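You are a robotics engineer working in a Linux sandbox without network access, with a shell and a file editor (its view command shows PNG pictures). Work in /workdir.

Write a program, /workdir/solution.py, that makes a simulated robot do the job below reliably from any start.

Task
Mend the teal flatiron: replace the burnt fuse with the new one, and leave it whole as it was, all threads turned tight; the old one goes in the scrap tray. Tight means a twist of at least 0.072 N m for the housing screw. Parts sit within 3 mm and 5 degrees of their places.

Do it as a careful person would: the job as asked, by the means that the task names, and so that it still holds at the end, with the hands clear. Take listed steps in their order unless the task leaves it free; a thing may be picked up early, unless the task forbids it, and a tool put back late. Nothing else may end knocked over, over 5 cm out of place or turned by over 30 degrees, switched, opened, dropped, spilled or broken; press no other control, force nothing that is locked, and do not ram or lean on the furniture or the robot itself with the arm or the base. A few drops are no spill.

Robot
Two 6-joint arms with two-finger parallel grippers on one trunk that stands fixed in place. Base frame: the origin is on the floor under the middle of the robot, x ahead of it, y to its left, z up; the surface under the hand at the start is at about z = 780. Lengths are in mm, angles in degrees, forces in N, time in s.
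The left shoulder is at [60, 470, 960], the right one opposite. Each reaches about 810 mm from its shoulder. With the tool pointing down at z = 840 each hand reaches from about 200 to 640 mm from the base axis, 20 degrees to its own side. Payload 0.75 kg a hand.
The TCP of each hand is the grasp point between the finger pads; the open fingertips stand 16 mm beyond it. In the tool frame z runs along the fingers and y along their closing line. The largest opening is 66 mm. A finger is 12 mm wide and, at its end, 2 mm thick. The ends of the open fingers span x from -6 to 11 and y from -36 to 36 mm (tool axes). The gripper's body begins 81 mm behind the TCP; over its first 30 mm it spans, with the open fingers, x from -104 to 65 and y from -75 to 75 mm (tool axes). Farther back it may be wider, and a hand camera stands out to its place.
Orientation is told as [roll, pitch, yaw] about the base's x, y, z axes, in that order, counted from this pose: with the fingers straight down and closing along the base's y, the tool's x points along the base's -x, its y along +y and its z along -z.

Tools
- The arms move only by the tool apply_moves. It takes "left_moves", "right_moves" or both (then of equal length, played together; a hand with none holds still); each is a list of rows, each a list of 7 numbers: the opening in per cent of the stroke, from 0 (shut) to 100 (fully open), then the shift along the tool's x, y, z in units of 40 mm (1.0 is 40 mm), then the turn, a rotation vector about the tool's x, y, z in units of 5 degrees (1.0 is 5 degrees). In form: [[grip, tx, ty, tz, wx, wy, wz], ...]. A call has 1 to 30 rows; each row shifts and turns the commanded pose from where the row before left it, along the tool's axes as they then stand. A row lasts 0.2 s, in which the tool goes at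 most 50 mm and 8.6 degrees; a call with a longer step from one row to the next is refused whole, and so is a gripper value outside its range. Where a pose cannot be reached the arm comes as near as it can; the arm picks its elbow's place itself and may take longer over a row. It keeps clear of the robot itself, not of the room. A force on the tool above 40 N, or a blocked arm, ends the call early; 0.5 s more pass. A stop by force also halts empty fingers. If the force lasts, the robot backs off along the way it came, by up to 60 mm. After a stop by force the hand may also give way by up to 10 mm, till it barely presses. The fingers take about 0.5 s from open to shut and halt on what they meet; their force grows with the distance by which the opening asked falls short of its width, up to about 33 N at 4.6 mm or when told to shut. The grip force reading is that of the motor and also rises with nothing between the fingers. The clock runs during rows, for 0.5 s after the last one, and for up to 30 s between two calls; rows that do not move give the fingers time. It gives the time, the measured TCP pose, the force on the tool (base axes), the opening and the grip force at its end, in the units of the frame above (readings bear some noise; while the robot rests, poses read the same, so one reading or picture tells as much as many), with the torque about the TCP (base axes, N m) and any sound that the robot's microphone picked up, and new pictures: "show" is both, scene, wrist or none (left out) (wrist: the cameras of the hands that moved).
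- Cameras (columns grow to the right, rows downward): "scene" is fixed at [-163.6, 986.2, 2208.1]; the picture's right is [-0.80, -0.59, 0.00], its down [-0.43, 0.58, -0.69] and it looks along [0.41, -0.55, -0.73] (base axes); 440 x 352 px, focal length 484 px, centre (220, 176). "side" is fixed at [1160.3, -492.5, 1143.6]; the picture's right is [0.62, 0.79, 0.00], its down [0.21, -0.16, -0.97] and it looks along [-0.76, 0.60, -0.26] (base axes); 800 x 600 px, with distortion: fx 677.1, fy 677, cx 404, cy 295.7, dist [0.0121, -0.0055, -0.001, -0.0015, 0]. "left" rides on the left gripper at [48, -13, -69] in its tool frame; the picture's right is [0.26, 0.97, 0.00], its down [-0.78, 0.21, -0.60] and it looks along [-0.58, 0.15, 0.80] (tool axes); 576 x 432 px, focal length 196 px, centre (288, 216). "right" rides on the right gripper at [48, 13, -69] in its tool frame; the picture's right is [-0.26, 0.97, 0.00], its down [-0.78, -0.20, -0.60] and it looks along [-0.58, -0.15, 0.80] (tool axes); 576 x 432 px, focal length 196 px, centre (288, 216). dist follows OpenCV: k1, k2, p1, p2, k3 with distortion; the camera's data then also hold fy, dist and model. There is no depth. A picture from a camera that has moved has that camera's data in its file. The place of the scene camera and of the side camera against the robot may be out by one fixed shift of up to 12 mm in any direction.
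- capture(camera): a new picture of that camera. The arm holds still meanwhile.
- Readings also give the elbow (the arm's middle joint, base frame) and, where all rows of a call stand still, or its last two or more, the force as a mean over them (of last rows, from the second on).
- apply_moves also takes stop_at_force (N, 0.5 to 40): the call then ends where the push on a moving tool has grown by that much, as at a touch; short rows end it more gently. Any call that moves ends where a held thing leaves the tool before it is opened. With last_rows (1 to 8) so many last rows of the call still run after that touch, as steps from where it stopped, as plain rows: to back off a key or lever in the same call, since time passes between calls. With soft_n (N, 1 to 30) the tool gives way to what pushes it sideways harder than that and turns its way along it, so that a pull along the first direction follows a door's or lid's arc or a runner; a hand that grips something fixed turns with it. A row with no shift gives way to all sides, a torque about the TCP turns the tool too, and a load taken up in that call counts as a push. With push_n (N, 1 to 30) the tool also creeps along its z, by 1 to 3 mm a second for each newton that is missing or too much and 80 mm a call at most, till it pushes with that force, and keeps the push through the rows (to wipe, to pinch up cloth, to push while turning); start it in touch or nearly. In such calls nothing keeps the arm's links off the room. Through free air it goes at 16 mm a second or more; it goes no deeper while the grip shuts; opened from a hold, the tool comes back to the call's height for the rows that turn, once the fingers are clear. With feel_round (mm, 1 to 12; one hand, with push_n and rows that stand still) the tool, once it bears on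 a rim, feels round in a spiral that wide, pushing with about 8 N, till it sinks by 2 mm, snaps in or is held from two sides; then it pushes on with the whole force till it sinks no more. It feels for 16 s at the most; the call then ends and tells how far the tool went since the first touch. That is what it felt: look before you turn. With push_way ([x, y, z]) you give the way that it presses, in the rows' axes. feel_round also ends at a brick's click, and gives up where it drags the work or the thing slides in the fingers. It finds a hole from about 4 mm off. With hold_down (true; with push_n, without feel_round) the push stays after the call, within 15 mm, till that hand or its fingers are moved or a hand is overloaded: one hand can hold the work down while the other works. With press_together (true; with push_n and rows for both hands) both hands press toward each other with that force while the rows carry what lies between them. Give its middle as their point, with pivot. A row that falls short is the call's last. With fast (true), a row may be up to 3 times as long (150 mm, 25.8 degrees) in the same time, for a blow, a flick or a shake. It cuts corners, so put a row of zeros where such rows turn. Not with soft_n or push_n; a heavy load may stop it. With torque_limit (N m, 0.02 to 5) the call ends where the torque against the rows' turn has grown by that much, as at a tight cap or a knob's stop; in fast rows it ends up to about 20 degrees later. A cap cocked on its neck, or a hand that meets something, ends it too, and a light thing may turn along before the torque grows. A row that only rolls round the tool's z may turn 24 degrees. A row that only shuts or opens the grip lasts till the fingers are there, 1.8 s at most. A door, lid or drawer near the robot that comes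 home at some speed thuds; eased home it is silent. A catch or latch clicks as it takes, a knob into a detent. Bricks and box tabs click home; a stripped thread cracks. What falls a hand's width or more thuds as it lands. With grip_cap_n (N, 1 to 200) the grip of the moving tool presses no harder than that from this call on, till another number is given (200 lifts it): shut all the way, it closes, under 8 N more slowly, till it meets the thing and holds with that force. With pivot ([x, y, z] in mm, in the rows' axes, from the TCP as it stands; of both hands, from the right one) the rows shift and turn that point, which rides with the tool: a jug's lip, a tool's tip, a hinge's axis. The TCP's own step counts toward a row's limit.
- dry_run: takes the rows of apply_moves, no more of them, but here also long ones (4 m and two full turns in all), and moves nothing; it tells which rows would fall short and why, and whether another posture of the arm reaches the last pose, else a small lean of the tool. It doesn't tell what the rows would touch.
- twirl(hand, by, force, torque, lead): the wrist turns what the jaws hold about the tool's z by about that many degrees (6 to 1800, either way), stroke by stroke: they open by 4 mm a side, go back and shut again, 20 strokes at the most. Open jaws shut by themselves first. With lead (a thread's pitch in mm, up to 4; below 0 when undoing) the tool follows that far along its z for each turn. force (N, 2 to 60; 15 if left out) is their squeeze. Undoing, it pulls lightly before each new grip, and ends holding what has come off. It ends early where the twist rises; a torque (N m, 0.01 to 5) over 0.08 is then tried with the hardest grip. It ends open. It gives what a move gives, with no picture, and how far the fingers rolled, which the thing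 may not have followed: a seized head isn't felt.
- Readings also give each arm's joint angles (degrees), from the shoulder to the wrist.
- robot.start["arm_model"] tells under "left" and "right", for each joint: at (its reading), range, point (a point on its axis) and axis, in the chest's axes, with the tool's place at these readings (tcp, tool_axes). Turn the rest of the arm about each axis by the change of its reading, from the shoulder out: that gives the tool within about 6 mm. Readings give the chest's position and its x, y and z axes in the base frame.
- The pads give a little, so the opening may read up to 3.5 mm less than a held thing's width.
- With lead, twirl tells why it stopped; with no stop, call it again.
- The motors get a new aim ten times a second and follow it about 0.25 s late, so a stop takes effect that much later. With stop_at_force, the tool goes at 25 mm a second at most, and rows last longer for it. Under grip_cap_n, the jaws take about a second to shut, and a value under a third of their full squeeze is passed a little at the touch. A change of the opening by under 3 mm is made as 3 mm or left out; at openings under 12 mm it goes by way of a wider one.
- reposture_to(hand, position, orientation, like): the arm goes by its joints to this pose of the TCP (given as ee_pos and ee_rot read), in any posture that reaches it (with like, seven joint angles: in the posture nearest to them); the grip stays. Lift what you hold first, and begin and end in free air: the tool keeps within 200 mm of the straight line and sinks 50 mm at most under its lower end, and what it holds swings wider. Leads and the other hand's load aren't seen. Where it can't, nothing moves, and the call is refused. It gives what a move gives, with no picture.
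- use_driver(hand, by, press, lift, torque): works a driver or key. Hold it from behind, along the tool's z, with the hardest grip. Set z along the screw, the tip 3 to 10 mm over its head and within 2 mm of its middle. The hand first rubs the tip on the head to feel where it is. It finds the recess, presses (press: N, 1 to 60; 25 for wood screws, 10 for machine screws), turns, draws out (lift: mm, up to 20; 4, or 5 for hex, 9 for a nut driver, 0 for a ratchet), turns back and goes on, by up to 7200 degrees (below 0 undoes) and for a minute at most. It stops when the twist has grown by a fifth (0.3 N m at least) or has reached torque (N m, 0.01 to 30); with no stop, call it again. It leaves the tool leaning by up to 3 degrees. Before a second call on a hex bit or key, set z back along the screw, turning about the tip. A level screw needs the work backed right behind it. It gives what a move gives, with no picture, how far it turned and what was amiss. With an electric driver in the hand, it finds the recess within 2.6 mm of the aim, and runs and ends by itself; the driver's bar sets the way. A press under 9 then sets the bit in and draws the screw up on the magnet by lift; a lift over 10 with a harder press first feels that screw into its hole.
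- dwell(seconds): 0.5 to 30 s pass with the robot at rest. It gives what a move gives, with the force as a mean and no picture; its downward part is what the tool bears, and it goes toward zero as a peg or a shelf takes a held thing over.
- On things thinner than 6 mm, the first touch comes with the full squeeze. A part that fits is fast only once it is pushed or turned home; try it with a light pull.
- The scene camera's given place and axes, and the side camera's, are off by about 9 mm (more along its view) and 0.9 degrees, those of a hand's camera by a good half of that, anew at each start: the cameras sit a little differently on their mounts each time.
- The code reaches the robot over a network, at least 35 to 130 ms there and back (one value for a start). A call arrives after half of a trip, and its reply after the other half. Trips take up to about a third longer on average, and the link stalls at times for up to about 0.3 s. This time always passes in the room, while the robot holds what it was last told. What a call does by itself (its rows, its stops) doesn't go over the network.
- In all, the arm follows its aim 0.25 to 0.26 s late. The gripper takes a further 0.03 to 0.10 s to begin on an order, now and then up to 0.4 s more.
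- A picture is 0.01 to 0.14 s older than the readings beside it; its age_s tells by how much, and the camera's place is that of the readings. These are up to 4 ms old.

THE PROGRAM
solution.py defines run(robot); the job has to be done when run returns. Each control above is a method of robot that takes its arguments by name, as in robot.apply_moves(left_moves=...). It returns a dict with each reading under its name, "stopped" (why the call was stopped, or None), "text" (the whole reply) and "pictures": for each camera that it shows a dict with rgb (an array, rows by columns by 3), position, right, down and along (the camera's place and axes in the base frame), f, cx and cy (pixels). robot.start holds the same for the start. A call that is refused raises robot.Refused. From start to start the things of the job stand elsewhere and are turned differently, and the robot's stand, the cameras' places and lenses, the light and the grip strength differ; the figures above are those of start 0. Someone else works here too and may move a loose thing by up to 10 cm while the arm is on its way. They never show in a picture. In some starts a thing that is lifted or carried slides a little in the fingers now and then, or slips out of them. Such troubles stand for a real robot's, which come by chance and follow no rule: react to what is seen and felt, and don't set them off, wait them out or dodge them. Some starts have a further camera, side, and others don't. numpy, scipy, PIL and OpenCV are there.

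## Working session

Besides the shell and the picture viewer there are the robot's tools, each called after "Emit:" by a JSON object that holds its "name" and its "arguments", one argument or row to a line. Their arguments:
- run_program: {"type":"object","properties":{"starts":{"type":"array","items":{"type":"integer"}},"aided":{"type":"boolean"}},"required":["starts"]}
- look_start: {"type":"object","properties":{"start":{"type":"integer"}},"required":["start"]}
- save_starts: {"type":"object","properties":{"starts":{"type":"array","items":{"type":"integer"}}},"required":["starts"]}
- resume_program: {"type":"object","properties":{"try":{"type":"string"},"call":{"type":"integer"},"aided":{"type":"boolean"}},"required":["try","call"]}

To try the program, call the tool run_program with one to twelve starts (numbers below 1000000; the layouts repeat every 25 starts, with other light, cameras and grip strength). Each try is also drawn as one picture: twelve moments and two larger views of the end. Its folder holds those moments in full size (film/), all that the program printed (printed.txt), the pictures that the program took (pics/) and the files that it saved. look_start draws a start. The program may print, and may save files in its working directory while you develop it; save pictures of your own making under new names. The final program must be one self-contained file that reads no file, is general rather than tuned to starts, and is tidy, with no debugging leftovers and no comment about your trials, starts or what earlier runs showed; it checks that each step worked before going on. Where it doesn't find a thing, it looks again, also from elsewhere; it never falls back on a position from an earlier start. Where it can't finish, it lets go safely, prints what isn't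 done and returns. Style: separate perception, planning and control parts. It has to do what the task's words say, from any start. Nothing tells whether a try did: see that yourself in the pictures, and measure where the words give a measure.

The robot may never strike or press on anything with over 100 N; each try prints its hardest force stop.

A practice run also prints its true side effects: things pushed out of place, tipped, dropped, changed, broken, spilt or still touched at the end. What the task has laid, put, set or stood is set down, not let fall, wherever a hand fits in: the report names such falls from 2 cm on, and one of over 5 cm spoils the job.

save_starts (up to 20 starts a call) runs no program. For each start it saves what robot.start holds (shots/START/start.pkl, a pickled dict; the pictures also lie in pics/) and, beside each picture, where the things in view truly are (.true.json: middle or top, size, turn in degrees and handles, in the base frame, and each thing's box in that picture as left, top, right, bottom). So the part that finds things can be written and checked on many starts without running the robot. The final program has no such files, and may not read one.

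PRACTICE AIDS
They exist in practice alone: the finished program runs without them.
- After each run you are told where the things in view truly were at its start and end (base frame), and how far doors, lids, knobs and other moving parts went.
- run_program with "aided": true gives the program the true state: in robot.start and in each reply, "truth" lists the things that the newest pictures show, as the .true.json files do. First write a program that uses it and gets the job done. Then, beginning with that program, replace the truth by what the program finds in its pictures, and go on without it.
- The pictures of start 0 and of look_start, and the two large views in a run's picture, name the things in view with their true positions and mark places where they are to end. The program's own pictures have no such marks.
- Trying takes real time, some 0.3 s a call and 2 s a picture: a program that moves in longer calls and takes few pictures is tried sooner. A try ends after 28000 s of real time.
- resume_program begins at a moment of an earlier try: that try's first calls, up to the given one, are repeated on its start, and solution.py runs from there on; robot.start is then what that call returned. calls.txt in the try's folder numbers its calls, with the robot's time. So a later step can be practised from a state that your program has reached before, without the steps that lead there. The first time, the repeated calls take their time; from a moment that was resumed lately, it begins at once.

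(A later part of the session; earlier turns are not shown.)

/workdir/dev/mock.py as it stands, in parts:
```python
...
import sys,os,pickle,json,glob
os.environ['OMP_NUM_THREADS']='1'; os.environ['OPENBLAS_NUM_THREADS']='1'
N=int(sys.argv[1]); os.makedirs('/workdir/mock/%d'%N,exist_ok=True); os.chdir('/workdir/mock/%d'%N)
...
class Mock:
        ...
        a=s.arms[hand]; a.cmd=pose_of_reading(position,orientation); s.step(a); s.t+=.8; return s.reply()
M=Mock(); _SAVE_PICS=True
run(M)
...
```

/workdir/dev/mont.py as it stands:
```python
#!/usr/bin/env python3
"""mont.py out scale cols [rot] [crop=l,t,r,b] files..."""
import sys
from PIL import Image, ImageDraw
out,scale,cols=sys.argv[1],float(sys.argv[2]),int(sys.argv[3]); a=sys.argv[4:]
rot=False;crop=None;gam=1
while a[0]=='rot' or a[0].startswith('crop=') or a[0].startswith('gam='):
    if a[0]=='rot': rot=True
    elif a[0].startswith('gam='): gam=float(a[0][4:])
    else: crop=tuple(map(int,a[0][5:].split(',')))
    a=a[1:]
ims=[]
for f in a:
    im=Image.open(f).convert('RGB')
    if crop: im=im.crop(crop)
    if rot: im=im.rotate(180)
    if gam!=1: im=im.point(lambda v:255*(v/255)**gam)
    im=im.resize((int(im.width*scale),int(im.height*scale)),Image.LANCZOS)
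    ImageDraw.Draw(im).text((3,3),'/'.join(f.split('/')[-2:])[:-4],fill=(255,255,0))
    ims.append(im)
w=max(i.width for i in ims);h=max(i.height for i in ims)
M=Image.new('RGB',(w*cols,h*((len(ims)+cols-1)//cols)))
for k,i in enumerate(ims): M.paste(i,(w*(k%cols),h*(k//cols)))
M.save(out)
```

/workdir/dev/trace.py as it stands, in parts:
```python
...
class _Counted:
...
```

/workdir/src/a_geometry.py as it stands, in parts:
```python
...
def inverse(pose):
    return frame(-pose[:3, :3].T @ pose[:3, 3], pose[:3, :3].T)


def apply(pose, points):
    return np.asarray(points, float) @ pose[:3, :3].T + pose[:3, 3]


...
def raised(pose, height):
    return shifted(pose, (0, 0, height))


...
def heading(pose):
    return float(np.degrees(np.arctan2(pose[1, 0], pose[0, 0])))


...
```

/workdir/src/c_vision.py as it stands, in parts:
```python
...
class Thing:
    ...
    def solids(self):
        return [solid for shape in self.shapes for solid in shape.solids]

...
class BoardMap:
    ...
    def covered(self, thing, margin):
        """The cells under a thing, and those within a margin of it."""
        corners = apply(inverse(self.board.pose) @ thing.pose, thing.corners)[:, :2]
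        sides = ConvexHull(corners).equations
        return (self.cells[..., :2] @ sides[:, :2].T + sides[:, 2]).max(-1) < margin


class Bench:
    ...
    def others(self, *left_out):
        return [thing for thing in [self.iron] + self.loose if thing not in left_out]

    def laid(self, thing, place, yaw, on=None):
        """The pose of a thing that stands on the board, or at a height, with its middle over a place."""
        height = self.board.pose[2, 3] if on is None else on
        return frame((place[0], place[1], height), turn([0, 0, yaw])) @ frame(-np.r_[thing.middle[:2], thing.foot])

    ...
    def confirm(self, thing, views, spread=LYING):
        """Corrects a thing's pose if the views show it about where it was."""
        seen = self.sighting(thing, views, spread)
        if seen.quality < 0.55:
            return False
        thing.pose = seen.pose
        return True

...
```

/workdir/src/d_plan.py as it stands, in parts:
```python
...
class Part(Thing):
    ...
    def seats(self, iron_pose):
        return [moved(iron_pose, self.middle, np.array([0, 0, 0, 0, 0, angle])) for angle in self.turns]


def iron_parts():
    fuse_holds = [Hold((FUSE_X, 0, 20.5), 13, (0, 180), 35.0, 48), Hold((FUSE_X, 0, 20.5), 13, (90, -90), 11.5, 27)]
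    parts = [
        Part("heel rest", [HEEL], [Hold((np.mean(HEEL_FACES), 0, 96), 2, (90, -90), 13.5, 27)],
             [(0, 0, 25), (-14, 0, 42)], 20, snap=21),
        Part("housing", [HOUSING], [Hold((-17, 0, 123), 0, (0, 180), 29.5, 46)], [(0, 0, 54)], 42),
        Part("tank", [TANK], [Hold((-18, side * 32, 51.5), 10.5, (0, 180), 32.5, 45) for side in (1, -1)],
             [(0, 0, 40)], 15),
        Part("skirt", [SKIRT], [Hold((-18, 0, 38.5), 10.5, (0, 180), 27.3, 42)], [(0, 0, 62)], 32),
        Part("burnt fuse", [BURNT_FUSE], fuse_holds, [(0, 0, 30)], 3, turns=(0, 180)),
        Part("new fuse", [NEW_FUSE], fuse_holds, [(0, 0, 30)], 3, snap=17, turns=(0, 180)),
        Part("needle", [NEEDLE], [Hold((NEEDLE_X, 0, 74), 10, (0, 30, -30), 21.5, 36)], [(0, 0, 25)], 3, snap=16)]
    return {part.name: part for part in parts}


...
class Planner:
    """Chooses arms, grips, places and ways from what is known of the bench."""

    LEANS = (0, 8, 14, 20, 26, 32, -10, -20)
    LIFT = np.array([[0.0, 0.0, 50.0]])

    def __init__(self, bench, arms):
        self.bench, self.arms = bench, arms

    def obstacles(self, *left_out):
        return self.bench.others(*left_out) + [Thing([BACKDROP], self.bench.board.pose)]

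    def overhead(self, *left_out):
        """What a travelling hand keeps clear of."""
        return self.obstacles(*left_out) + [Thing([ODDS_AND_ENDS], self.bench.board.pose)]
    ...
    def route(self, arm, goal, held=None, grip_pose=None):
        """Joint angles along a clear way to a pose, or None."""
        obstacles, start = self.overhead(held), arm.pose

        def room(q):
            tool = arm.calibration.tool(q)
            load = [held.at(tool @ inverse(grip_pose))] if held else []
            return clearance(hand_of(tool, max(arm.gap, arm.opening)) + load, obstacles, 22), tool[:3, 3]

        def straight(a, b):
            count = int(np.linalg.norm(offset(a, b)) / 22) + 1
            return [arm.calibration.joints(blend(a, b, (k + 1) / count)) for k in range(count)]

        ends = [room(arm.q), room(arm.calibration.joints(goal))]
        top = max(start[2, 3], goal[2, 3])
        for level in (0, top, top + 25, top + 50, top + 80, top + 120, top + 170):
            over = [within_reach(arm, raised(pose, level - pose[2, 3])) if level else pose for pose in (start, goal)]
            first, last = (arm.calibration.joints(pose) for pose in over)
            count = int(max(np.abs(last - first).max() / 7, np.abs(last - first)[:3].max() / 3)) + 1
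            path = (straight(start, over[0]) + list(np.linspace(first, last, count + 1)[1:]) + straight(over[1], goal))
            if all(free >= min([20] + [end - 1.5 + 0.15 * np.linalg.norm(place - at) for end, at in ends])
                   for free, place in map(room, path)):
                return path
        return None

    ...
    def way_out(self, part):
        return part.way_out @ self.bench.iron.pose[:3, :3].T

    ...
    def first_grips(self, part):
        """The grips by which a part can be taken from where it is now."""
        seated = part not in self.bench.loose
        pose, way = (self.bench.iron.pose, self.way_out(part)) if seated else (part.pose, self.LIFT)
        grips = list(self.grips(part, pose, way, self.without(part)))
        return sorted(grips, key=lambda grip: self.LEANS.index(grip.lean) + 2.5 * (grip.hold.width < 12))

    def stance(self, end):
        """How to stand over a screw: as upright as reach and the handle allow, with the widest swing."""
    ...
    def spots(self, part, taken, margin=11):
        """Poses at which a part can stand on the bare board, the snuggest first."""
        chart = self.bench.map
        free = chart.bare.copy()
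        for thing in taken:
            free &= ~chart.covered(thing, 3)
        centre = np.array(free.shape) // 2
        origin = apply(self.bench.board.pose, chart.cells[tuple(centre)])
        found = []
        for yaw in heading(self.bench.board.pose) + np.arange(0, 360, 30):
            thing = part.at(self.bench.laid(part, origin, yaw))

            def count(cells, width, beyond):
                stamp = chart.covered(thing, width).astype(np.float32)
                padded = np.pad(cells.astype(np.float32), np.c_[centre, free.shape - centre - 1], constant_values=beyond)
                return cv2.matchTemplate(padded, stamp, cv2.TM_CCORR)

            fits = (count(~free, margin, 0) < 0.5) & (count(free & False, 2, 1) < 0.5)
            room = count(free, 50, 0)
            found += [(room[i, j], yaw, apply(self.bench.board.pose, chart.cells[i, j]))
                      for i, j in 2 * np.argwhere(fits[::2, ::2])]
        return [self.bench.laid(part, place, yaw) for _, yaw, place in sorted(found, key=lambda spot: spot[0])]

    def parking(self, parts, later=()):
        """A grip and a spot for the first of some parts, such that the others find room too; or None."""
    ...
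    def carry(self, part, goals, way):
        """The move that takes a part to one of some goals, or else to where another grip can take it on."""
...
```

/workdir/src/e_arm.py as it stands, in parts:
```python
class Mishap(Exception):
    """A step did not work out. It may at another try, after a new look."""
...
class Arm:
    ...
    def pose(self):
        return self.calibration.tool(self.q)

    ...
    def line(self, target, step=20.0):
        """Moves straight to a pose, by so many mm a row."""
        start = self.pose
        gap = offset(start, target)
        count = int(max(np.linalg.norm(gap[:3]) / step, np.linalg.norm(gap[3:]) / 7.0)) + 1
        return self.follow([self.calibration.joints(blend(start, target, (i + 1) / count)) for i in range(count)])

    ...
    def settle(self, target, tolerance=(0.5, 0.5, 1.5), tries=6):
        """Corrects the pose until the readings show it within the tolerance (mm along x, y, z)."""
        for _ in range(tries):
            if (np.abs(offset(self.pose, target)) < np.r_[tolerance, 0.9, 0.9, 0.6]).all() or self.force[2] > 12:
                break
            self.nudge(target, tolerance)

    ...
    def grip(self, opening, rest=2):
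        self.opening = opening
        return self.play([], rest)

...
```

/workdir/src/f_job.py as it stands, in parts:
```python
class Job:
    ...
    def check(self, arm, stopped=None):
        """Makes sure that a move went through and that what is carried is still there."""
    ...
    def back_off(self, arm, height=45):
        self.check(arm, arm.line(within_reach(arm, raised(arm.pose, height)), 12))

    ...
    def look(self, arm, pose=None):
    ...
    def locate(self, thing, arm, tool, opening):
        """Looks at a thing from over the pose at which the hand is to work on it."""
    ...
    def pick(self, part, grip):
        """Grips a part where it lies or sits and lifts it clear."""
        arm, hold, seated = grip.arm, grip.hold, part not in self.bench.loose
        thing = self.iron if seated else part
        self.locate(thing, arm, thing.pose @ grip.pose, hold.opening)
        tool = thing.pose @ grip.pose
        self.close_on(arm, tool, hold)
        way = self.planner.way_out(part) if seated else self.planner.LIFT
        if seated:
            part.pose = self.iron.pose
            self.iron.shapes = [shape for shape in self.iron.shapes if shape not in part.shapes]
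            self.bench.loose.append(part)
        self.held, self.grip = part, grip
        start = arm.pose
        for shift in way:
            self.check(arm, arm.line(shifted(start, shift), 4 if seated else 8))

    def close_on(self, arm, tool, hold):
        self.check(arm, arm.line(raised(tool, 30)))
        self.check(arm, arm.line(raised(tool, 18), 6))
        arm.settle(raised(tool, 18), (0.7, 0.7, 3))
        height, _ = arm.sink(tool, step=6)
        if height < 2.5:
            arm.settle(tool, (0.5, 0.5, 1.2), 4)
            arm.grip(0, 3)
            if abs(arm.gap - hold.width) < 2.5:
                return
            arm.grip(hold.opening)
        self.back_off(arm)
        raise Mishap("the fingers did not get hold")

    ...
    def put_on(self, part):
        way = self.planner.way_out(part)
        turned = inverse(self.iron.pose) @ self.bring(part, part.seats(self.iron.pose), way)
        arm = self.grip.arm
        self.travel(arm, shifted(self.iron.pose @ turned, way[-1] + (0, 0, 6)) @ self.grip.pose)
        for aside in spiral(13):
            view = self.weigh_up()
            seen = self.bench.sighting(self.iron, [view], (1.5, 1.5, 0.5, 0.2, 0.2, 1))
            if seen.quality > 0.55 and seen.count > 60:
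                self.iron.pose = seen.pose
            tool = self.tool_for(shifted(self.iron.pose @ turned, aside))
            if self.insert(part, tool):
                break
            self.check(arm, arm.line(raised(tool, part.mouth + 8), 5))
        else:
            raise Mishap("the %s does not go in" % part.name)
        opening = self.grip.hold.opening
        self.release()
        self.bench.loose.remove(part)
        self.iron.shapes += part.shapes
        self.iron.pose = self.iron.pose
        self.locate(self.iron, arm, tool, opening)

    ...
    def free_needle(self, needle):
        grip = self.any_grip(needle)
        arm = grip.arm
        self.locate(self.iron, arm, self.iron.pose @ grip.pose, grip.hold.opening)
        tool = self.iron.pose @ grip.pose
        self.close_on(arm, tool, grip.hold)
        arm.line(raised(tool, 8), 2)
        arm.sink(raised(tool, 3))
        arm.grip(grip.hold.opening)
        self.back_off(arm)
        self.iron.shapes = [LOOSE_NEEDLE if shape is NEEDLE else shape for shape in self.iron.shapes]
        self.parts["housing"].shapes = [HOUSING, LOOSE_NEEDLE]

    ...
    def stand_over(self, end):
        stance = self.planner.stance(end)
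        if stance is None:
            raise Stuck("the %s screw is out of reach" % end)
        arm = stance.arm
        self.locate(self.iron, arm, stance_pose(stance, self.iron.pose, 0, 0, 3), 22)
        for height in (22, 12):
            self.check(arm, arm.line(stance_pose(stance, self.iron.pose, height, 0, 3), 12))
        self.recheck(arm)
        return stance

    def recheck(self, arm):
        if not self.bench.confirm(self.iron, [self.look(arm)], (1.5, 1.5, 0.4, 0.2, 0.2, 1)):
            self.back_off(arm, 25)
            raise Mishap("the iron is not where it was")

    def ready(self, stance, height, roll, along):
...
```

```bash
cd /workdir; grep -v -e '<travel' -e '<strokes' -e '<grip' -e '<shift' -e '<settle' -e '<sink' -e '<ready' mock/5/log.txt | cut -c1-190 | sed -n '1,12p;36,150p' | grep -v 'sight iron q0.9.*\[0.[0-2] 0.[0-2] '
```

```text
   0.0    0 == find the iron, the new fuse and the scrap tray wall 0
   9.8    5 VIEW 0 left soleplate [355, 133, 792] y90.0 t0
   9.8    5 seek iron True [360.2 126.8 853.3] y91.1
  11.3    7 VIEW 1 left 
  11.3    7 seek iron True [360.  126.9 854.6] y91.2
  11.3    7 >calibrate left
  15.0    9  VIEW 2 left 
  15.0    9  seek iron True [354.9 128.9 848.7] y90.1
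  15.0    9  sight iron q0.94 n277 d [ 0. -0. -0. -0.  0. -0.] sd [0.3 0.4 0.5 0.4 0.3 0.3]
  17.5   11  VIEW 3 left 
  17.5   11  seek iron True [363.3 130.4 854.1] y90.0
  17.5   11  sight iron q0.97 n294 d [ 0. -0. -0. -0.  0. -0.] sd [0.3 0.5 0.6 0.3 0.4 0.4]
  61.0   27  sight iron q0.93 n302 d [-0.  0. -0.  0.  0. -0.] sd [0.4 0.3 0.6 0.2 0.2 0.2]
  63.1   29  VIEW 11 right 
  63.1   29  seek iron True [359.1 137.9 863.5] y91.3
  67.4   31  VIEW 12 right 
  67.4   31  seek iron True [359.7 137.4 863. ] y91.0
  67.4   31  sight iron q0.98 n330 d [-0. -0.  0. -0. -0. -0.] sd [0.2 0.4 0.6 0.3 0.2 0.2]
  69.5   33  VIEW 13 right 
  69.5   33  seek iron True [360.6 136.5 862.7] y90.9
  69.5   33  sight iron q0.91 n362 d [ 0.1  0.  -0.  -0.   0.  -0. ] sd [0.1 0.3 0.3 0.2 0.1 0.1]
  76.0   35  VIEW 14 right 
  76.0   35  seek iron True [359.9 138.5 864.2] y91.0
  76.0   35  sight iron q0.96 n355 d [ 0.  0. -0.  0. -0.  0.] sd [0.4 0.3 0.5 0.2 0.2 0.1]
  80.1   37  VIEW 15 right 
  80.1   37  seek iron True [358.8 134.7 860.7] y90.9
  80.1   37  sight iron q0.98 n312 d [ 0. -0. -0. -0.  0. -0.] sd [0.3 0.5 0.7 0.3 0.4 0.3]
  82.0   39  VIEW 16 right 
  82.0   39  seek iron True [360.7 136.1 862. ] y91.0
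  82.0   39  sight iron q0.90 n338 d [ 0.  0. -0. -0.  0.  0.] sd [0.3 0.3 0.5 0.3 0.3 0.2]
  93.5   42  VIEW 17 right 
  93.5   42  seek iron True [360.6 136.2 863.3] y91.1
  93.5   42  sight iron q0.90 n326 d [ 0. -0.  0.  0.  0.  0.] sd [0.4 0.3 0.7 0.2 0.2 0.1]
  93.5   42  sight iron q0.94 n2638 d [-0.  0. -0.  0.  0. -0.] sd [0. 0. 0. 0. 0. 0.]
  93.5   42 <calibrate right [ 1.9  0.2 -0.8  0.7  1.4 -2.8  0.1 -0.2 -0.  -0.3 17.2  5.1  3.1 -0.5 -0.2 -2.3 -3.3  0.4 -0.3  0.3  0.2] iron [360.4 144.2 795.8] y91.1 t0.0 board [360.3 144.2
  93.5   42 >search tray
 108.6   46  VIEW 18 left 
 108.6   46  seek tray False
 118.5   49  VIEW 19 right 
 118.5   49  seek tray True [ 426.4 -177.8  805.8] y91.2
 118.5   49 >search new fuse
 128.4   52  VIEW 20 left 
 128.4   52  seek new fuse True [469.3   0.4 801.3] y129.7
 128.4   52 == take the heel rest off wall 28
 128.4   52 <parking move(grip(left lean 0 w 13.5 hd 90) -> [403.1 244.  777. ] y1.2 t0.0) 
 131.7   54 VIEW 21 left new fuse [461, -13, 798] y-53.0 t0
 131.7   54 <parking move(grip(left lean 0 w 13.5 hd 90) -> [403.1 244.  777. ] y1.2 t0.0) 
 131.7   54 >pick heel rest grip(left lean 0 w 13.5 hd 90)
 138.2   56   VIEW 22 left 
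 138.2   56  <locate iron [360.5 136.5 862.4] [360.3 144.2 795.7] y91.2 t0.0 
 138.2   56  >close_on left [366.6  10.9 893.7] y-178.8 t0.0 [[-133.40,0,96],2,[90,-90],13.50..]
 143.5   62    MOCK grasp heel rest [ 0.2 -0.1  0.5]
 148.9   64 >set_down [403.1 244.  777. ] y1.2 t0.0
 148.9   64   ** Mishap no clear way for the left hand
 150.1   65 >set_down [361.6 133.1 777. ] y-178.8 t0.0
 150.1   65   ** Mishap no clear way for the left hand
 151.3   66 >set_down [351.4 142.9 777. ] y-178.8 t0.0
 159.1   69  VIEW 23 left heel rest [463, 132, 881] y179.9 t0
 159.1   69  sight heel rest q0.85 n74 d [ 0.5  0.1 -0.6  0.3 -0.5 -0.1] sd [0.2 0.3 0.9 0.5 0.4 0.3]
 183.8   93  >release
 183.8   94    MOCK release heel rest fall -0.0 
 189.4   99   VIEW 24 left heel rest [462, 132, 835] y-179.9 t0
 189.4   99   sight heel rest q0.93 n97 d [-0.3  0.4 -0.3 -0.   0.1 -0.1] sd [0.2 0.2 0.5 0.3 0.2 0.3]
 189.4   99  <locate heel rest [467.9 145.7 838.3] [350.9 143.5 776.8] y-178.9 t0.1 
 189.4   99 == take the heel rest off wall 35
 190.9  101  VIEW 25 left 
 190.9  101  sight heel rest q0.94 n101 d [-0.2  0.1 -0.2  0.   0.1  0. ] sd [0.2 0.2 0.5 0.3 0.2 0.3]
 190.9  101 <locate heel rest [467.7 145.8 838.1] [350.7 143.4 776.8] y-178.9 t0.1 
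 190.9  101 == undo the rear screw wall 36
 190.9  101 >stand_over rear
 190.9  101  <stance stance(right rear lean 16 to 180 sw 22.5) 
 204.8  105   VIEW 26 right 
 204.8  105   sight iron q0.86 n326 d [-0.1  0.   0.2 -0.1  0.  -0.1] sd [0.1 0.2 0.3 0.1 0.1 0.1]
 204.8  105  <locate iron [360.4 136.5 862.6] [360.2 144.2 795.9] y91.1 t0.1 
 207.1  108  VIEW 27 right 
 207.1  108  sight iron q0.82 n303 d [ 0.  -0.1  0.1  0.   0.  -0. ] sd [0.1 0.2 0.2 0.1 0.1 0.1]
 207.1  108 >wrench stance(right rear lean 16 to 180 sw 22.5) -1 4
 229.4  127  VIEW 28 right 
 229.4  127  sight iron q0.81 n270 d [-0.1 -0.  -0.   0.  -0.   0. ] sd [0.1 0.2 0.2 0.2 0.1 0.1]
 250.5  144 >spin stance(right rear lean 16 to 180 sw 22.5) -1 8.00 0.00
 271.5  153  VIEW 29 right 
 271.5  153  sight iron q0.78 n272 d [ 0.1 -0.   0.   0.  -0.  -0. ] sd [0.1 0.2 0.2 0.1 0.1 0.1]
 351.4  221  VIEW 30 right 
 351.4  221  sight iron q0.78 n272 d [ 0. -0. -0.  0.  0. -0.] sd [0.1 0.2 0.2 0.1 0.1 0.1]
 371.3  229  VIEW 31 right 
 371.3  229  sight iron q0.78 n273 d [ 0.1  0.1  0.1 -0.   0.  -0. ] sd [0.1 0.2 0.2 0.1 0.1 0.1]
 392.2  238  VIEW 32 right 
 392.2  238  sight iron q0.79 n275 d [-0.1 -0.   0.   0.  -0.   0. ] sd [0.1 0.2 0.2 0.1 0.1 0.1]
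 414.1  248  VIEW 33 right 
 414.1  248  sight iron q0.79 n275 d [-0. -0. -0.  0. -0.  0.] sd [0.1 0.2 0.2 0.1 0.1 0.1]
 435.0  257  VIEW 34 right 
 435.0  257  sight iron q0.80 n272 d [ 0. -0.  0. -0.  0.  0.] sd [0.1 0.2 0.2 0.1 0.1 0.1]
 456.9  267  VIEW 35 right 
 456.9  267  sight iron q0.79 n270 d [ 0. -0. -0.  0. -0.  0.] sd [0.1 0.2 0.2 0.1 0.1 0.1]
 477.8  276  VIEW 36 right 
 477.8  276  sight iron q0.81 n274 d [-0.   0.1  0.  -0.  -0.  -0. ] sd [0.1 0.2 0.2 0.1 0.1 0.1]
 479.3  277 == undo the nose screw wall 47
 479.3  277 >stand_over nose
 479.3  277  <stance stance(left nose lean 6 to 0 sw 18) 
 489.1  280   VIEW 37 left 
 489.1  280   sight iron q0.79 n216 d [-0.   0.  -0.1  0.1  0.   0. ] sd [0.2 0.2 0.3 0.2 0.2 0.2]
 489.1  280  <locate iron [360.5 136.4 862.6] [360.3 144.2 795.9] y91.1 t0.1 
 491.4  283  VIEW 38 left 
 491.4  283  sight iron q0.81 n217 d [ 0.   0.1 -0.2  0.   0.1  0. ] sd [0.1 0.2 0.2 0.1 0.1 0.1]
 491.4  283 >wrench stance(left nose lean 6 to 0 sw 18) -1 4
 514.1  302  VIEW 39 left 
 514.1  302  sight iron q0.88 n142 d [ 0.  -0.1  0.   0.   0.  -0. ] sd [0.2 0.3 0.4 0.2 0.2 0.1]
 534.2  318 >spin stance(left nose lean 6 to 0 sw 18) -1 8.00 0.00
 555.0  327  VIEW 40 left 
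 555.0  327  sight iron q0.89 n156 d [ 0.1  0.  -0.   0.   0.   0. ] sd [0.2 0.3 0.4 0.2 0.2 0.1]
 574.9  335  VIEW 41 left 
 574.9  335  sight iron q0.84 n157 d [-0.1 -0.   0.   0.  -0.  -0.1] sd [0.2 0.3 0.4 0.2 0.2 0.1]
 595.8  344  VIEW 42 left 
 595.8  344  sight iron q0.87 n153 d [-0.  0.  0.  0.  0.  0.] sd [0.2 0.3 0.4 0.2 0.2 0.1]
 615.7  352  VIEW 43 left 
 615.7  352  sight iron q0.87 n153 d [ 0.1 -0.1  0.   0.   0.   0. ] sd [0.2 0.3 0.4 0.2 0.2 0.1]
 636.6  361  VIEW 44 left 
 636.6  361  sight iron q0.86 n156 d [-0.1  0.   0.   0.  -0.  -0. ] sd [0.2 0.3 0.4 0.2 0.2 0.1]
 657.5  370  VIEW 45 left 
 657.5  370  sight iron q0.86 n156 d [-0. -0. -0.  0.  0. -0.] sd [0.2 0.2 0.4 0.2 0.2 0.1]
 678.4  379  VIEW 46 left 
 678.4  379  sight iron q0.86 n153 d [-0.  0. -0.  0. -0.  0.] sd [0.2 0.3 0.4 0.2 0.2 0.1]
 699.3  388  VIEW 47 left 
 699.3  388  sight iron q0.83 n155 d [ 0.1 -0.   0.   0.  -0.   0. ] sd [0.2 0.3 0.4 0.2 0.2 0.1]
 719.2  396  VIEW 48 left 
```

```bash
cd /workdir; python3 - <<'E'
import re
p='src/d_plan.py'; s=open(p).read()
s=s.replace("""        for level in (0, top, top + 25, top + 50, top + 80, top + 120, top + 170):
""","""        for widening, level in itertools.product((0.15, 0), (0, *(top + np.array([0, 25, 50, 80, 120, 170])))):
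""").replace("end - 1.5 + 0.15 * np.linalg.norm(place - at)","end - 1.5 + widening * np.linalg.norm(place - at)")
s=s.replace("""[(0, 0, 25), (-14, 0, 42)], 20, snap=21)""","""[(0, 0, 25), (-12, 0, 40), (-20, 0, 66)], 20, snap=21)""")
s=s.replace("count(free & False, 2, 1) < 0.5","count(free & False, -self.OVERHANG * part.size, 1) < 0.5")
s=s.replace("""    LIFT = np.array([[0.0, 0.0, 50.0]])
""","""    LIFT = np.array([[0.0, 0.0, 50.0]])
    OVERHANG = 0.05
""")
open(p,'w').write(s)
E
cat > dev/plans.py <<'E'
"""planner only: python3 dev/plans.py starts... -> v/plans.png"""
import sys,os
os.environ['OMP_NUM_THREADS']='1'; os.environ['OPENBLAS_NUM_THREADS']='1'
starts=[int(a) for a in sys.argv[1:]]; src=open('/workdir/dev/mock.py').read().split('M=Mock()')[0]; ims=[]
for n in starts:
    sys.argv=['',str(n)]; exec(src); M=Mock(); J=_J[0]=Job(_Counted(M)); B=J.bench; Pn=J.planner; t0=time.time()
    J.iron.pose=B.board.pose=M.iron.copy(); J.tray.pose=M.tray.pose; heel,housing,tank,skirt,old,new,needle=J.parts.values(); new.pose=M.parts['new fuse'].pose
    B.loose=[J.tray,new]; B.map.bare[:]=True; B.map.bare[[0,-1]]=B.map.bare[:,[0,-1]]=True
    for t in [J.iron,*B.loose,*M.extra]: B.map.bare&=~B.map.covered(t,6)
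    out=[]; seq=[heel,housing,tank,skirt]; G=lambda g:'%s%d%s'%(g.arm.side[0].upper(),g.lean,'s' if g.hold.width<12 else '')
    def off(part): part.pose=J.iron.pose; J.iron.shapes=[s for s in J.iron.shapes if s not in part.shapes]; B.loose.append(part)
    for k,part in enumerate(seq):
        if k==1:
            for e in SCREWS: s=Pn.stance(e); out.append(e+' '+(s and '%s l%d t%d s%.0f'%(s.arm.side[0].upper(),s.lean,s.toward,s.swing) or 'NONE'))
            g=Pn.first_grips(needle); out.append('needle '+(G(g[0]) if g else 'NONE'))
            J.iron.shapes=[LOOSE_NEEDLE if s is NEEDLE else s for s in J.iron.shapes if s not in HEADS.values()]; housing.shapes=[HOUSING,LOOSE_NEEDLE]
        m=Pn.parking(seq[k:],[old,new])
        if not m: out.append(part.name+' NONE'); break
        out.append(part.name[:4]+' '+G(m.grip)); off(part); part.pose=m.pose
    else:
        floor=J.tray.pose[2,3]+TRAY_FLOOR
        for part,goals,way in((old,[B.laid(old,J.tray.place,heading(J.tray.pose)+y,floor) for y in range(0,360,30)],Pn.LIFT),(new,new.seats(J.iron.pose),Pn.way_out(new))):
            o=part.name
            for _ in range(3):
                m,direct=Pn.carry(part,goals,way)
                if not m: o+=' NONE'; break
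                o+=' '+G(m.grip)
                if part not in B.loose: off(part)
                if not(direct and part is new): part.pose=m.pose
                if direct: break
            out.append(o)
    print(n,M.iron[:2,3].astype(int),' | '.join(out),'%.0fs'%(time.time()-t0),flush=True)
    im=np.full((150,300,3),255,np.uint8)
    for t in [B.board,*B.others(),*M.extra]:
        c=apply(inverse(M.iron)@t.pose,t.corners)[:,:2]; h=cv2.convexHull(np.int32(np.c_[150-c[:,0]/3,100+c[:,1]/3])); col=t.solids[0].colour[::-1]; cv2.fillPoly(im,[h],col)
    cv2.putText(im,'%d %s'%(n,M.iron[:2,3].astype(int)),(5,14),0,.45,(0,0,0)); ims.append(im)
ims+=[ims[0]*0]*(-len(ims)%4); cv2.imwrite('/workdir/v/plans%d.png'%starts[0],np.vstack([np.hstack(ims[i:i+4]) for i in range(0,len(ims),4)]))
E
(timeout 560 python3 dev/plans.py 0 1 2 3 4 5 6 7 8 9 10 11 > /tmp/p0 2>&1 &  timeout 560 python3 dev/plans.py 12 13 14 15 16 17 18 19 20 21 22 23 24 > /tmp/p1 2>&1; wait); cat /tmp/p0 /tmp/p1
```

```text
0 [455  33] heel R20 | rear R l16 t180 s22 | nose L l6 t0 s18 | needle L0 | hous L20 | tank L14 | skir L14 | burnt fuse R0 | new fuse R8 4s
1 [405 -17] heel R0 | rear R l16 t180 s22 | nose L l6 t0 s18 | needle L0 | hous L20 | tank R0 | skir L14 | burnt fuse R0 | new fuse R14 3s
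2 [355 -17] heel R0 | rear R l16 t180 s22 | nose L l6 t0 s18 | needle L0 | hous L14 | tank R0 | skir L8 | burnt fuse R0 | new fuse R0 4s
3 [455  84] heel R0 | rear R l16 t180 s22 | nose L l6 t0 s18 | needle L0 | hous L8 | tank L0 | skir L0 | burnt fuse R14 | new fuse L20 3s
4 [405  33] heel R0 | rear R l16 t180 s22 | nose L l6 t0 s18 | needle L0 | hous L8 | tank L0 | skir L0 | burnt fuse R0 | new fuse R20 3s
5 [355 133] heel R0 | rear R l16 t180 s22 | nose L l6 t0 s18 | needle L0 | hous L0 | tank L0 | skir L0 | burnt fuse R8 | new fuse L14 3s
6 [455  33] heel R26 | rear R l16 t180 s22 | nose L l6 t0 s18 | needle L0 | hous L20 | tank L14 | skir L14 | burnt fuse R0 | new fuse R0 4s
7 [455  33] heel R20 | rear R l16 t180 s22 | nose L l6 t0 s18 | needle L0 | hous L20 | tank L14 | skir L14 | burnt fuse R0 | new fuse R0 3s
8 [505 133] heel R32 | rear R l27 t158 s18 | nose L l6 t0 s18 | needle L0 | hous L8 | tank L14 | skir L0 | burnt fuse L8 R26s | new fuse L8 13s
9 [455  83] heel R0 | rear R l16 t180 s22 | nose L l6 t0 s18 | needle L0 | hous L8 | tank L14 | skir L0 | burnt fuse R14 | new fuse R20s 2s
10 [355  33] heel R0 | rear R l16 t180 s22 | nose L l6 t0 s18 | needle L0 | hous L0 | tank L0 | skir L0 | burnt fuse R0 | new fuse R0 3s
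11 [355 133] heel R0 | rear R l16 t180 s22 | nose L l6 t0 s18 | needle L0 | hous L0 | tank L0 | skir L0 | burnt fuse R8 | new fuse L0 3s
12 [405 133] heel R8 | rear R l16 t180 s22 | nose L l6 t0 s18 | needle L0 | hous L0 | tank L0 | skir L0 | burnt fuse R20 | new fuse L0 3s
13 [405 -17] heel R0 | rear R l16 t180 s22 | nose L l6 t0 s18 | needle L0 | hous L20 | tank R0 | skir L14 | burnt fuse R0 | new fuse R8 4s
14 [405  33] heel R0 | rear R l16 t180 s22 | nose L l6 t0 s18 | needle L0 | hous L8 | tank L0 | skir L0 | burnt fuse R0 | new fuse R14 3s
15 [455  33] heel R20 | rear R l16 t180 s22 | nose L l6 t0 s18 | needle L0 | hous L20 | tank L14 | skir L14 | burnt fuse R0 | new fuse R8 3s
16 [405  83] heel R0 | rear R l16 t180 s22 | nose L l6 t0 s18 | needle L0 | hous L0 | tank L0 | skir L0 | burnt fuse R8 | new fuse R8 3s
17 [455 133] heel R20 | rear R l20 t180 s21 | nose L l6 t0 s18 | needle L0 | hous L0 | tank L0 | skir L0 | burnt fuse R32 | new fuse R32 3s
18 [405 133] heel R8 | rear R l16 t180 s22 | nose L l6 t0 s18 | needle L0 | hous L0 | tank L0 | skir L0 | burnt fuse R20 | new fuse L0 3s
19 [505 133] heel R32 | rear R l27 t158 s18 | nose L l6 t0 s18 | needle L0 | hous L8 | tank L14 | skir L0 | burnt fuse L8 R14 | new fuse R14 L8 10s
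20 [405 133] heel R8 | rear R l16 t180 s22 | nose L l6 t0 s18 | needle L0 | hous L0 | tank L0 | skir L0 | burnt fuse R20 | new fuse R20 3s
21 [405  33] heel R0 | rear R l16 t180 s22 | nose L l6 t0 s18 | needle L0 | hous L8 | tank L0 | skir L0 | burnt fuse R0 | new fuse R0 3s
22 [505 183] heel L26 | rear R l35 t148 s15 | nose L l6 t0 s18 | needle L0 | hous L0 | tank L0 | skir L0 | burnt fuse L32 R14s | new fuse L0 7s
23 [355  84] heel R0 | rear R l16 t180 s22 | nose L l6 t0 s18 | needle L0 | hous L0 | tank L0 | skir L0 | burnt fuse R0 | new fuse L14 3s
24 [455  83] heel R0 | rear R l16 t180 s22 | nose L l6 t0 s18 | needle L0 | hous L8 | tank L14 | skir L0 | burnt fuse R14 | new fuse R14 3s
```

```bash
cd /workdir; python3 dev/mont.py v/m.png 1 1 v/plans0.png v/plans12.png
```

```text
(no output)
```

View /workdir/v/m.png

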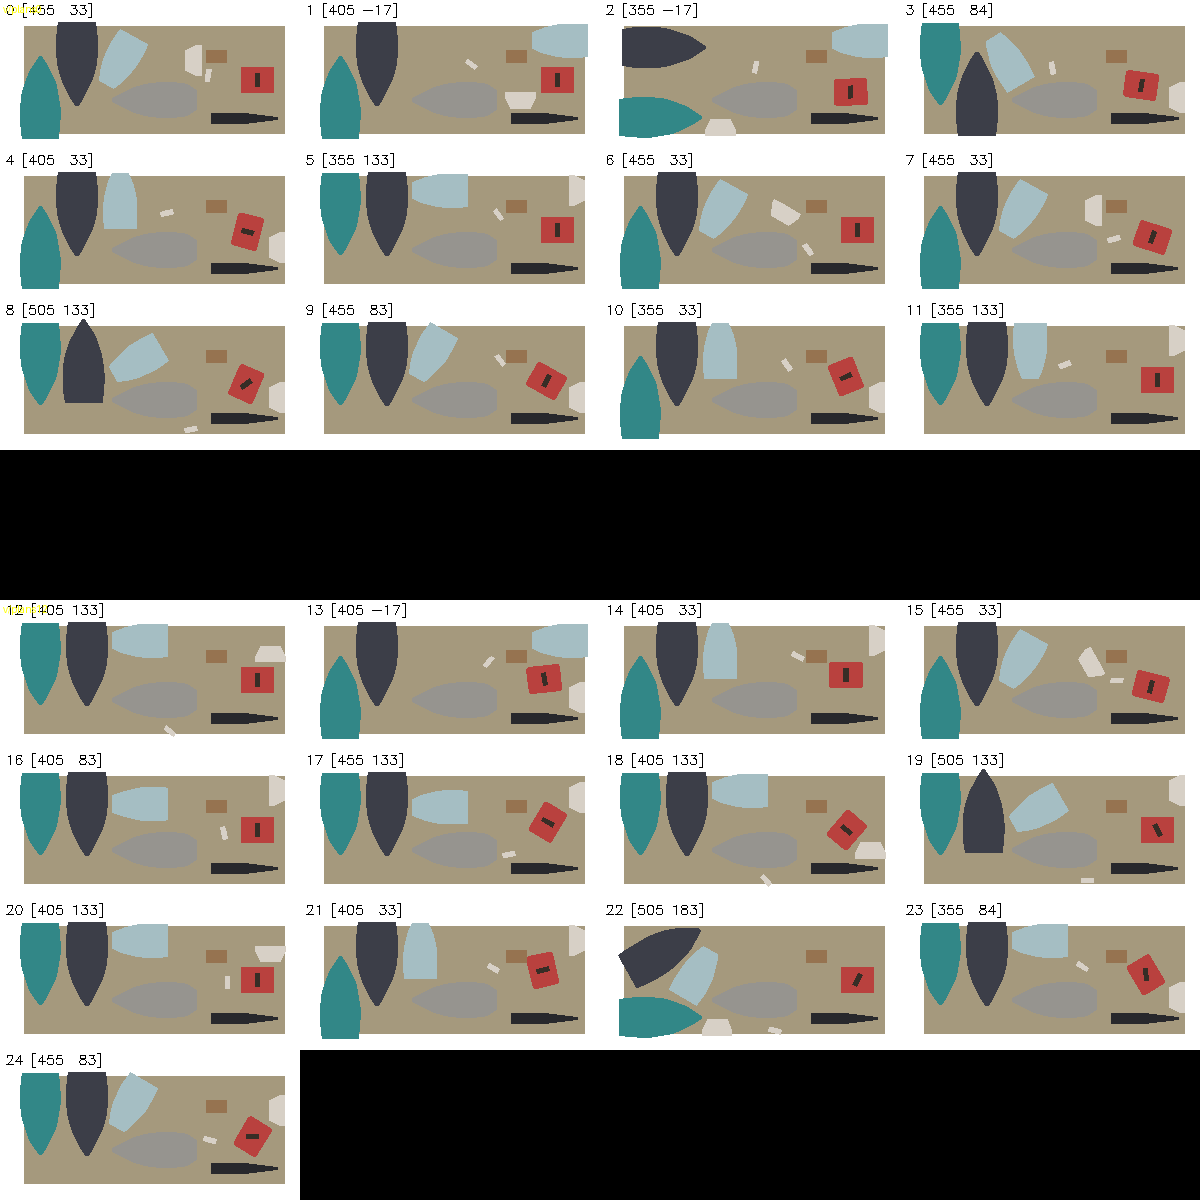

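```bash
cd /workdir; python3 - <<'E'
p='src/d_plan.py'; s=open(p).read()
s=s.replace("count(free & False, -self.OVERHANG * part.size, 1) < 0.5","count(free & False, -overhang, 1) < 0.5")
s=s.replace("""    OVERHANG = 0.05
""","")
s=s.replace("""        found = []
        for yaw in heading(self.bench.board.pose)""","""        found, overhang = [], max(0.2 * (part.size - 225), -15)
        for yaw in heading(self.bench.board.pose)""")
open(p,'w').write(s)
p='src/f_job.py'; s=open(p).read()
s=s.replace("""        arm, hold, seated = grip.arm, grip.hold, part not in self.bench.loose
        thing = self.iron if seated else part
        self.locate(thing, arm, thing.pose @ grip.pose, hold.opening)
        tool = thing.pose @ grip.pose
        self.close_on(arm, tool, hold)
""","""        arm, seated = grip.arm, part not in self.bench.loose
        self.close_on(self.iron if seated else part, grip)
""")
s=s.replace("""    def close_on(self, arm, tool, hold):
        self.check(arm, arm.line(raised(tool, 30)))
        self.check(arm, arm.line(raised(tool, 18), 6))
        arm.settle(raised(tool, 18), (0.7, 0.7, 3))
""","""    def close_on(self, thing, grip):
        arm, hold = grip.arm, grip.hold
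        self.locate(thing, arm, thing.pose @ grip.pose, hold.opening)
        self.check(arm, arm.line(raised(thing.pose @ grip.pose, 30)))
        self.check(arm, arm.line(raised(thing.pose @ grip.pose, 18), 6))
        self.recheck(arm, thing)
        tool = thing.pose @ grip.pose
        arm.settle(raised(tool, 18), (0.7, 0.7, 3))
""")
s=s.replace("""        self.locate(self.iron, arm, self.iron.pose @ grip.pose, grip.hold.opening)
        tool = self.iron.pose @ grip.pose
        self.close_on(arm, tool, grip.hold)
""","""        self.close_on(self.iron, grip)
        tool = arm.pose
""")
s=s.replace("""    def recheck(self, arm):
        if not self.bench.confirm(self.iron, [self.look(arm)], (1.5, 1.5, 0.4, 0.2, 0.2, 1)):
            self.back_off(arm, 25)
            raise Mishap("the iron is not where it was")
""","""    def recheck(self, arm, thing):
        if not self.bench.confirm(thing, [self.look(arm)], (1.5, 1.5, 0.4, 0.2, 0.2, 1)):
            self.back_off(arm, 25)
            raise Mishap("a thing is not where it was")
""").replace("self.recheck(arm)\n","self.recheck(arm, self.iron)\n").replace("        self.iron.pose = self.iron.pose\n","")
open(p,'w').write(s)
E
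(timeout 560 python3 dev/mock.py 5 > /tmp/m5 2>&1 & timeout 560 python3 dev/mock.py 22 > /tmp/m22 2>&1; wait); for n in 5 22; do cat /tmp/m$n; grep -e '==' -e '\*\*' -e MOCK -e Error -e File mock/$n/log.txt | cut -c1-200; done
```

```text
Stopped: a thing of the job is nowhere to be seen
Not done: put the burnt fuse in the scrap tray; fit the new fuse; put the skirt on; put the tank on; put the housing on; turn the nose screw tight; turn the rear screw tight; push the needle home; put the heel rest on
   0.0    0 == find the iron, the new fuse and the scrap tray wall 0
 128.4   52 == take the heel rest off wall 27
 150.2   65    MOCK grasp heel rest [-0.1  0.2  0.2]
 169.5   77    MOCK release heel rest fall -0.0 
 175.1   82 == undo the rear screw wall 32
 452.1  252 == undo the nose screw wall 44
 693.1  372 == free the needle wall 62
 700.5  381   MOCK grasp needle [-0.2  0.   0.4]
 708.1  386 == take the housing off wall 64
 723.4  398    MOCK grasp housing [ 0.3 -0.2  0.2]
 745.3  409    MOCK release housing fall -0.0 
 750.9  414 == take the tank off wall 71
 765.3  426    MOCK grasp tank [ 0.2 -0.2  0.3]
 780.4  437    MOCK release tank fall -0.0 
 786.0  442 == take the skirt off wall 76
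 803.4  455    MOCK grasp skirt [-0.3  0.1  0.3]
 804.6  456  MOCK overlap hand 3.0 load -4.0 at [355.2 111.7 888.2]
 808.6  456   ** Mishap no clear way for the left hand
 831.5  469    MOCK release skirt fall -0.0 
 837.1  474 == take the skirt off wall 81
 838.6  476 == put the burnt fuse in the scrap tray wall 82
 857.6  488     MOCK grasp burnt fuse [-0.3 -0.2  0.9]
 873.7  498    MOCK release burnt fuse fall -0.0 
 956.6  534    ** Stuck a thing of the job is nowhere to be seen
 960.1  535 == end wall 129
 960.1  535 MOCK end {'heel rest': False, 'housing': False, 'tank': False, 'skirt': False, 'burnt fuse': False, 'new fuse': False, 'needle': True} {'rear': np.float64(2232.0), 'nose': np.float64(2232.
Stopped: a thing of the job is nowhere to be seen
Not done: find the iron, the new fuse and the scrap tray; take the heel rest off; undo the rear screw; undo the nose screw; free the needle; take the housing off; take the tank off; take the skirt off; put the burnt fuse in the scrap tray; fit the new fuse; put the skirt on; put the tank on; put the housing on; turn the nose screw tight; turn the rear screw tight; push the needle home; put the heel rest on
   0.0    0 == find the iron, the new fuse and the scrap tray wall 0
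 148.7   62  ** Stuck a thing of the job is nowhere to be seen
 153.8   63 == end wall 49
 153.8   63 MOCK end {'heel rest': True, 'housing': True, 'tank': True, 'skirt': True, 'burnt fuse': True, 'new fuse': False, 'needle': True} {'rear': 0.0, 'nose': 0.0} needle True old fuse from tray 
```

```bash
cd /workdir; tail -32 mock/22/log.txt | cut -c1-150; grep -n -B8 -A3 'no clear' mock/5/log.txt | cut -c1-170
```

```text
 102.5   43 >search new fuse
 108.2   44  <travel right [ 309.5 -493.5 1079.8] e[-0.5  0.  -0.2  0.   0.  -0. ] F[-0.   0.1 -0.2] tz 0.000 gap 66.0 
 112.4   45  <travel left [482.4 148.6 990. ] e[ 0.3 -0.1 -0.7  0.   0.   0. ] F[ 0.6 -0.5 -0.3] tz 0.000 gap 66.0 
 112.4   46  VIEW 18 left 
 112.4   46  seek new fuse False
 116.7   47  <travel left [ 309.8  493.2 1079.8] e[-0.2 -0.3 -0.2 -0.1  0.  -0.1] F[ 0.7  0.5 -0.2] tz 0.000 gap 66.0 
 122.3   48  <travel right [ 533.7 -111.1 1015.3] e[ 0.2  0.3  0.6  0.1 -0.1 -0.2] F[ 0.7  1.1 -0.6] tz 0.000 gap 66.0 
 122.3   49  VIEW 19 right 
 122.3   49  seek new fuse False
 128.0   50  <travel right [ 309.7 -493.1 1080.2] e[-0.3  0.4  0.2  0.1  0.   0.1] F[ 1.  -0.3 -1. ] tz 0.000 gap 66.0 
 132.0   51  <travel left [ 516.8  252.2 1015.4] e[ 0.6 -0.3  0.7  0.  -0.2 -0. ] F[-0.2 -0.   0.8] tz 0.000 gap 66.0 
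 132.0   52  VIEW 20 left 
 132.0   52  seek new fuse False
 135.3   53  <travel left [ 567.5  365.8 1023.2] e[ 0.2  0.   0.4 -0.  -0.   0.1] F[0.4 1.2 0.8] tz 0.000 gap 66.0 
 135.3   54  VIEW 21 left 
 135.3   54  seek new fuse False
 137.6   55  <travel left [ 562.5  495.5 1022.9] e[-0.1 -0.2  0.1 -0.1 -0.  -0.1] F[-0.3 -0.3 -0.1] tz 0.000 gap 66.0 
 137.6   56  VIEW 22 left 
 137.6   56  seek new fuse False
 142.5   57  <travel left [487.2 141.4 990.6] e[ 0.5 -0.3 -0.1 -0.  -0.1 -0.1] F[-0.5  0.5  0.1] tz 0.000 gap 66.0 
 142.5   58  VIEW 23 left 
 142.5   58  seek new fuse False
 146.4   59  <travel left [ 566.9  366.  1023.6] e[-0.3  0.3  0.7 -0.   0.   0. ] F[-0.8 -0.  -0.2] tz 0.000 gap 66.0 
 146.4   60  VIEW 24 left 
 146.4   60  seek new fuse False
 148.7   61  <travel left [ 562.6  495.8 1022.8] e[-0.1  0.1 -0.  -0.  -0.   0. ] F[ 0.7  0.9 -0.6] tz 0.000 gap 66.0 
 148.7   62  VIEW 25 left 
 148.7   62  seek new fuse False
 148.7   62  ** Stuck a thing of the job is nowhere to be seen
 153.8   63 <travel left [ 309.8  493.5 1080.2] e[-0.2  0.   0.2 -0.  -0.1 -0.1] F[ 0.5 -0.  -0.4] tz 0.000 gap 66.0 
 153.8   63 == end wall 49
 153.8   63 MOCK end {'heel rest': True, 'housing': True, 'tank': True, 'skirt': True, 'burnt fuse': True, 'new fuse': False, 'needle': True} {'rear':
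459- 798.3  449   sight iron q0.93 n257 d [-0.  0. -0.  0.  0. -0.] sd [0.1 0.1 0.1 0.1 0.1 0.1]
460- 799.4  450   <settle [360.3 123.  862.1] e[-0.5  0.1 -0.6 -0.  -0.  -0.1] F[ 0.1 -0.1  0.8] tz 0.000 gap 42.0 
461- 803.4  454   <sink [0.37,False] [360.8 123.  845.1] e[-0.   0.2  0.4  0.6  0.6  0. ] F[-0.4 -0.4 -0.7] tz 0.000 gap 42.0 
462- 803.4  454   <settle [360.8 123.  845.1] e[-0.   0.2  0.4  0.6  0.6  0. ] F[-0.4 -0.4 -0.7] tz 0.000 gap 42.0 
463- 803.4  455    MOCK grasp skirt [-0.3  0.1  0.3]
464- 804.6  455   <grip [0,3] [360.8 123.  845.1]  F[ 0.4 -0.4 -0.9] tz 0.000 gap 27.3 
465- 804.6  456  MOCK overlap hand 3.0 load -4.0 at [355.2 111.7 888.2]
466- 808.6  456 >set_down [512.9 407.1 789.6] y-88.8 t0.0
467: 808.6  456   ** Mishap no clear way for the left hand
468- 809.8  457 >set_down [502.9 386.8 789.6] y-58.8 t0.0
469- 823.8  460  <travel left [491.7 404.8 886.2] e[-0.2 -0.3 -0.4 -0.   0.  -0.1] F[-0.7 -0.3 -0.7] tz 0.000 gap 27.3 
470- 823.8  461  VIEW 64 left skirt [502, 372, 858] y-60.1 t0
```

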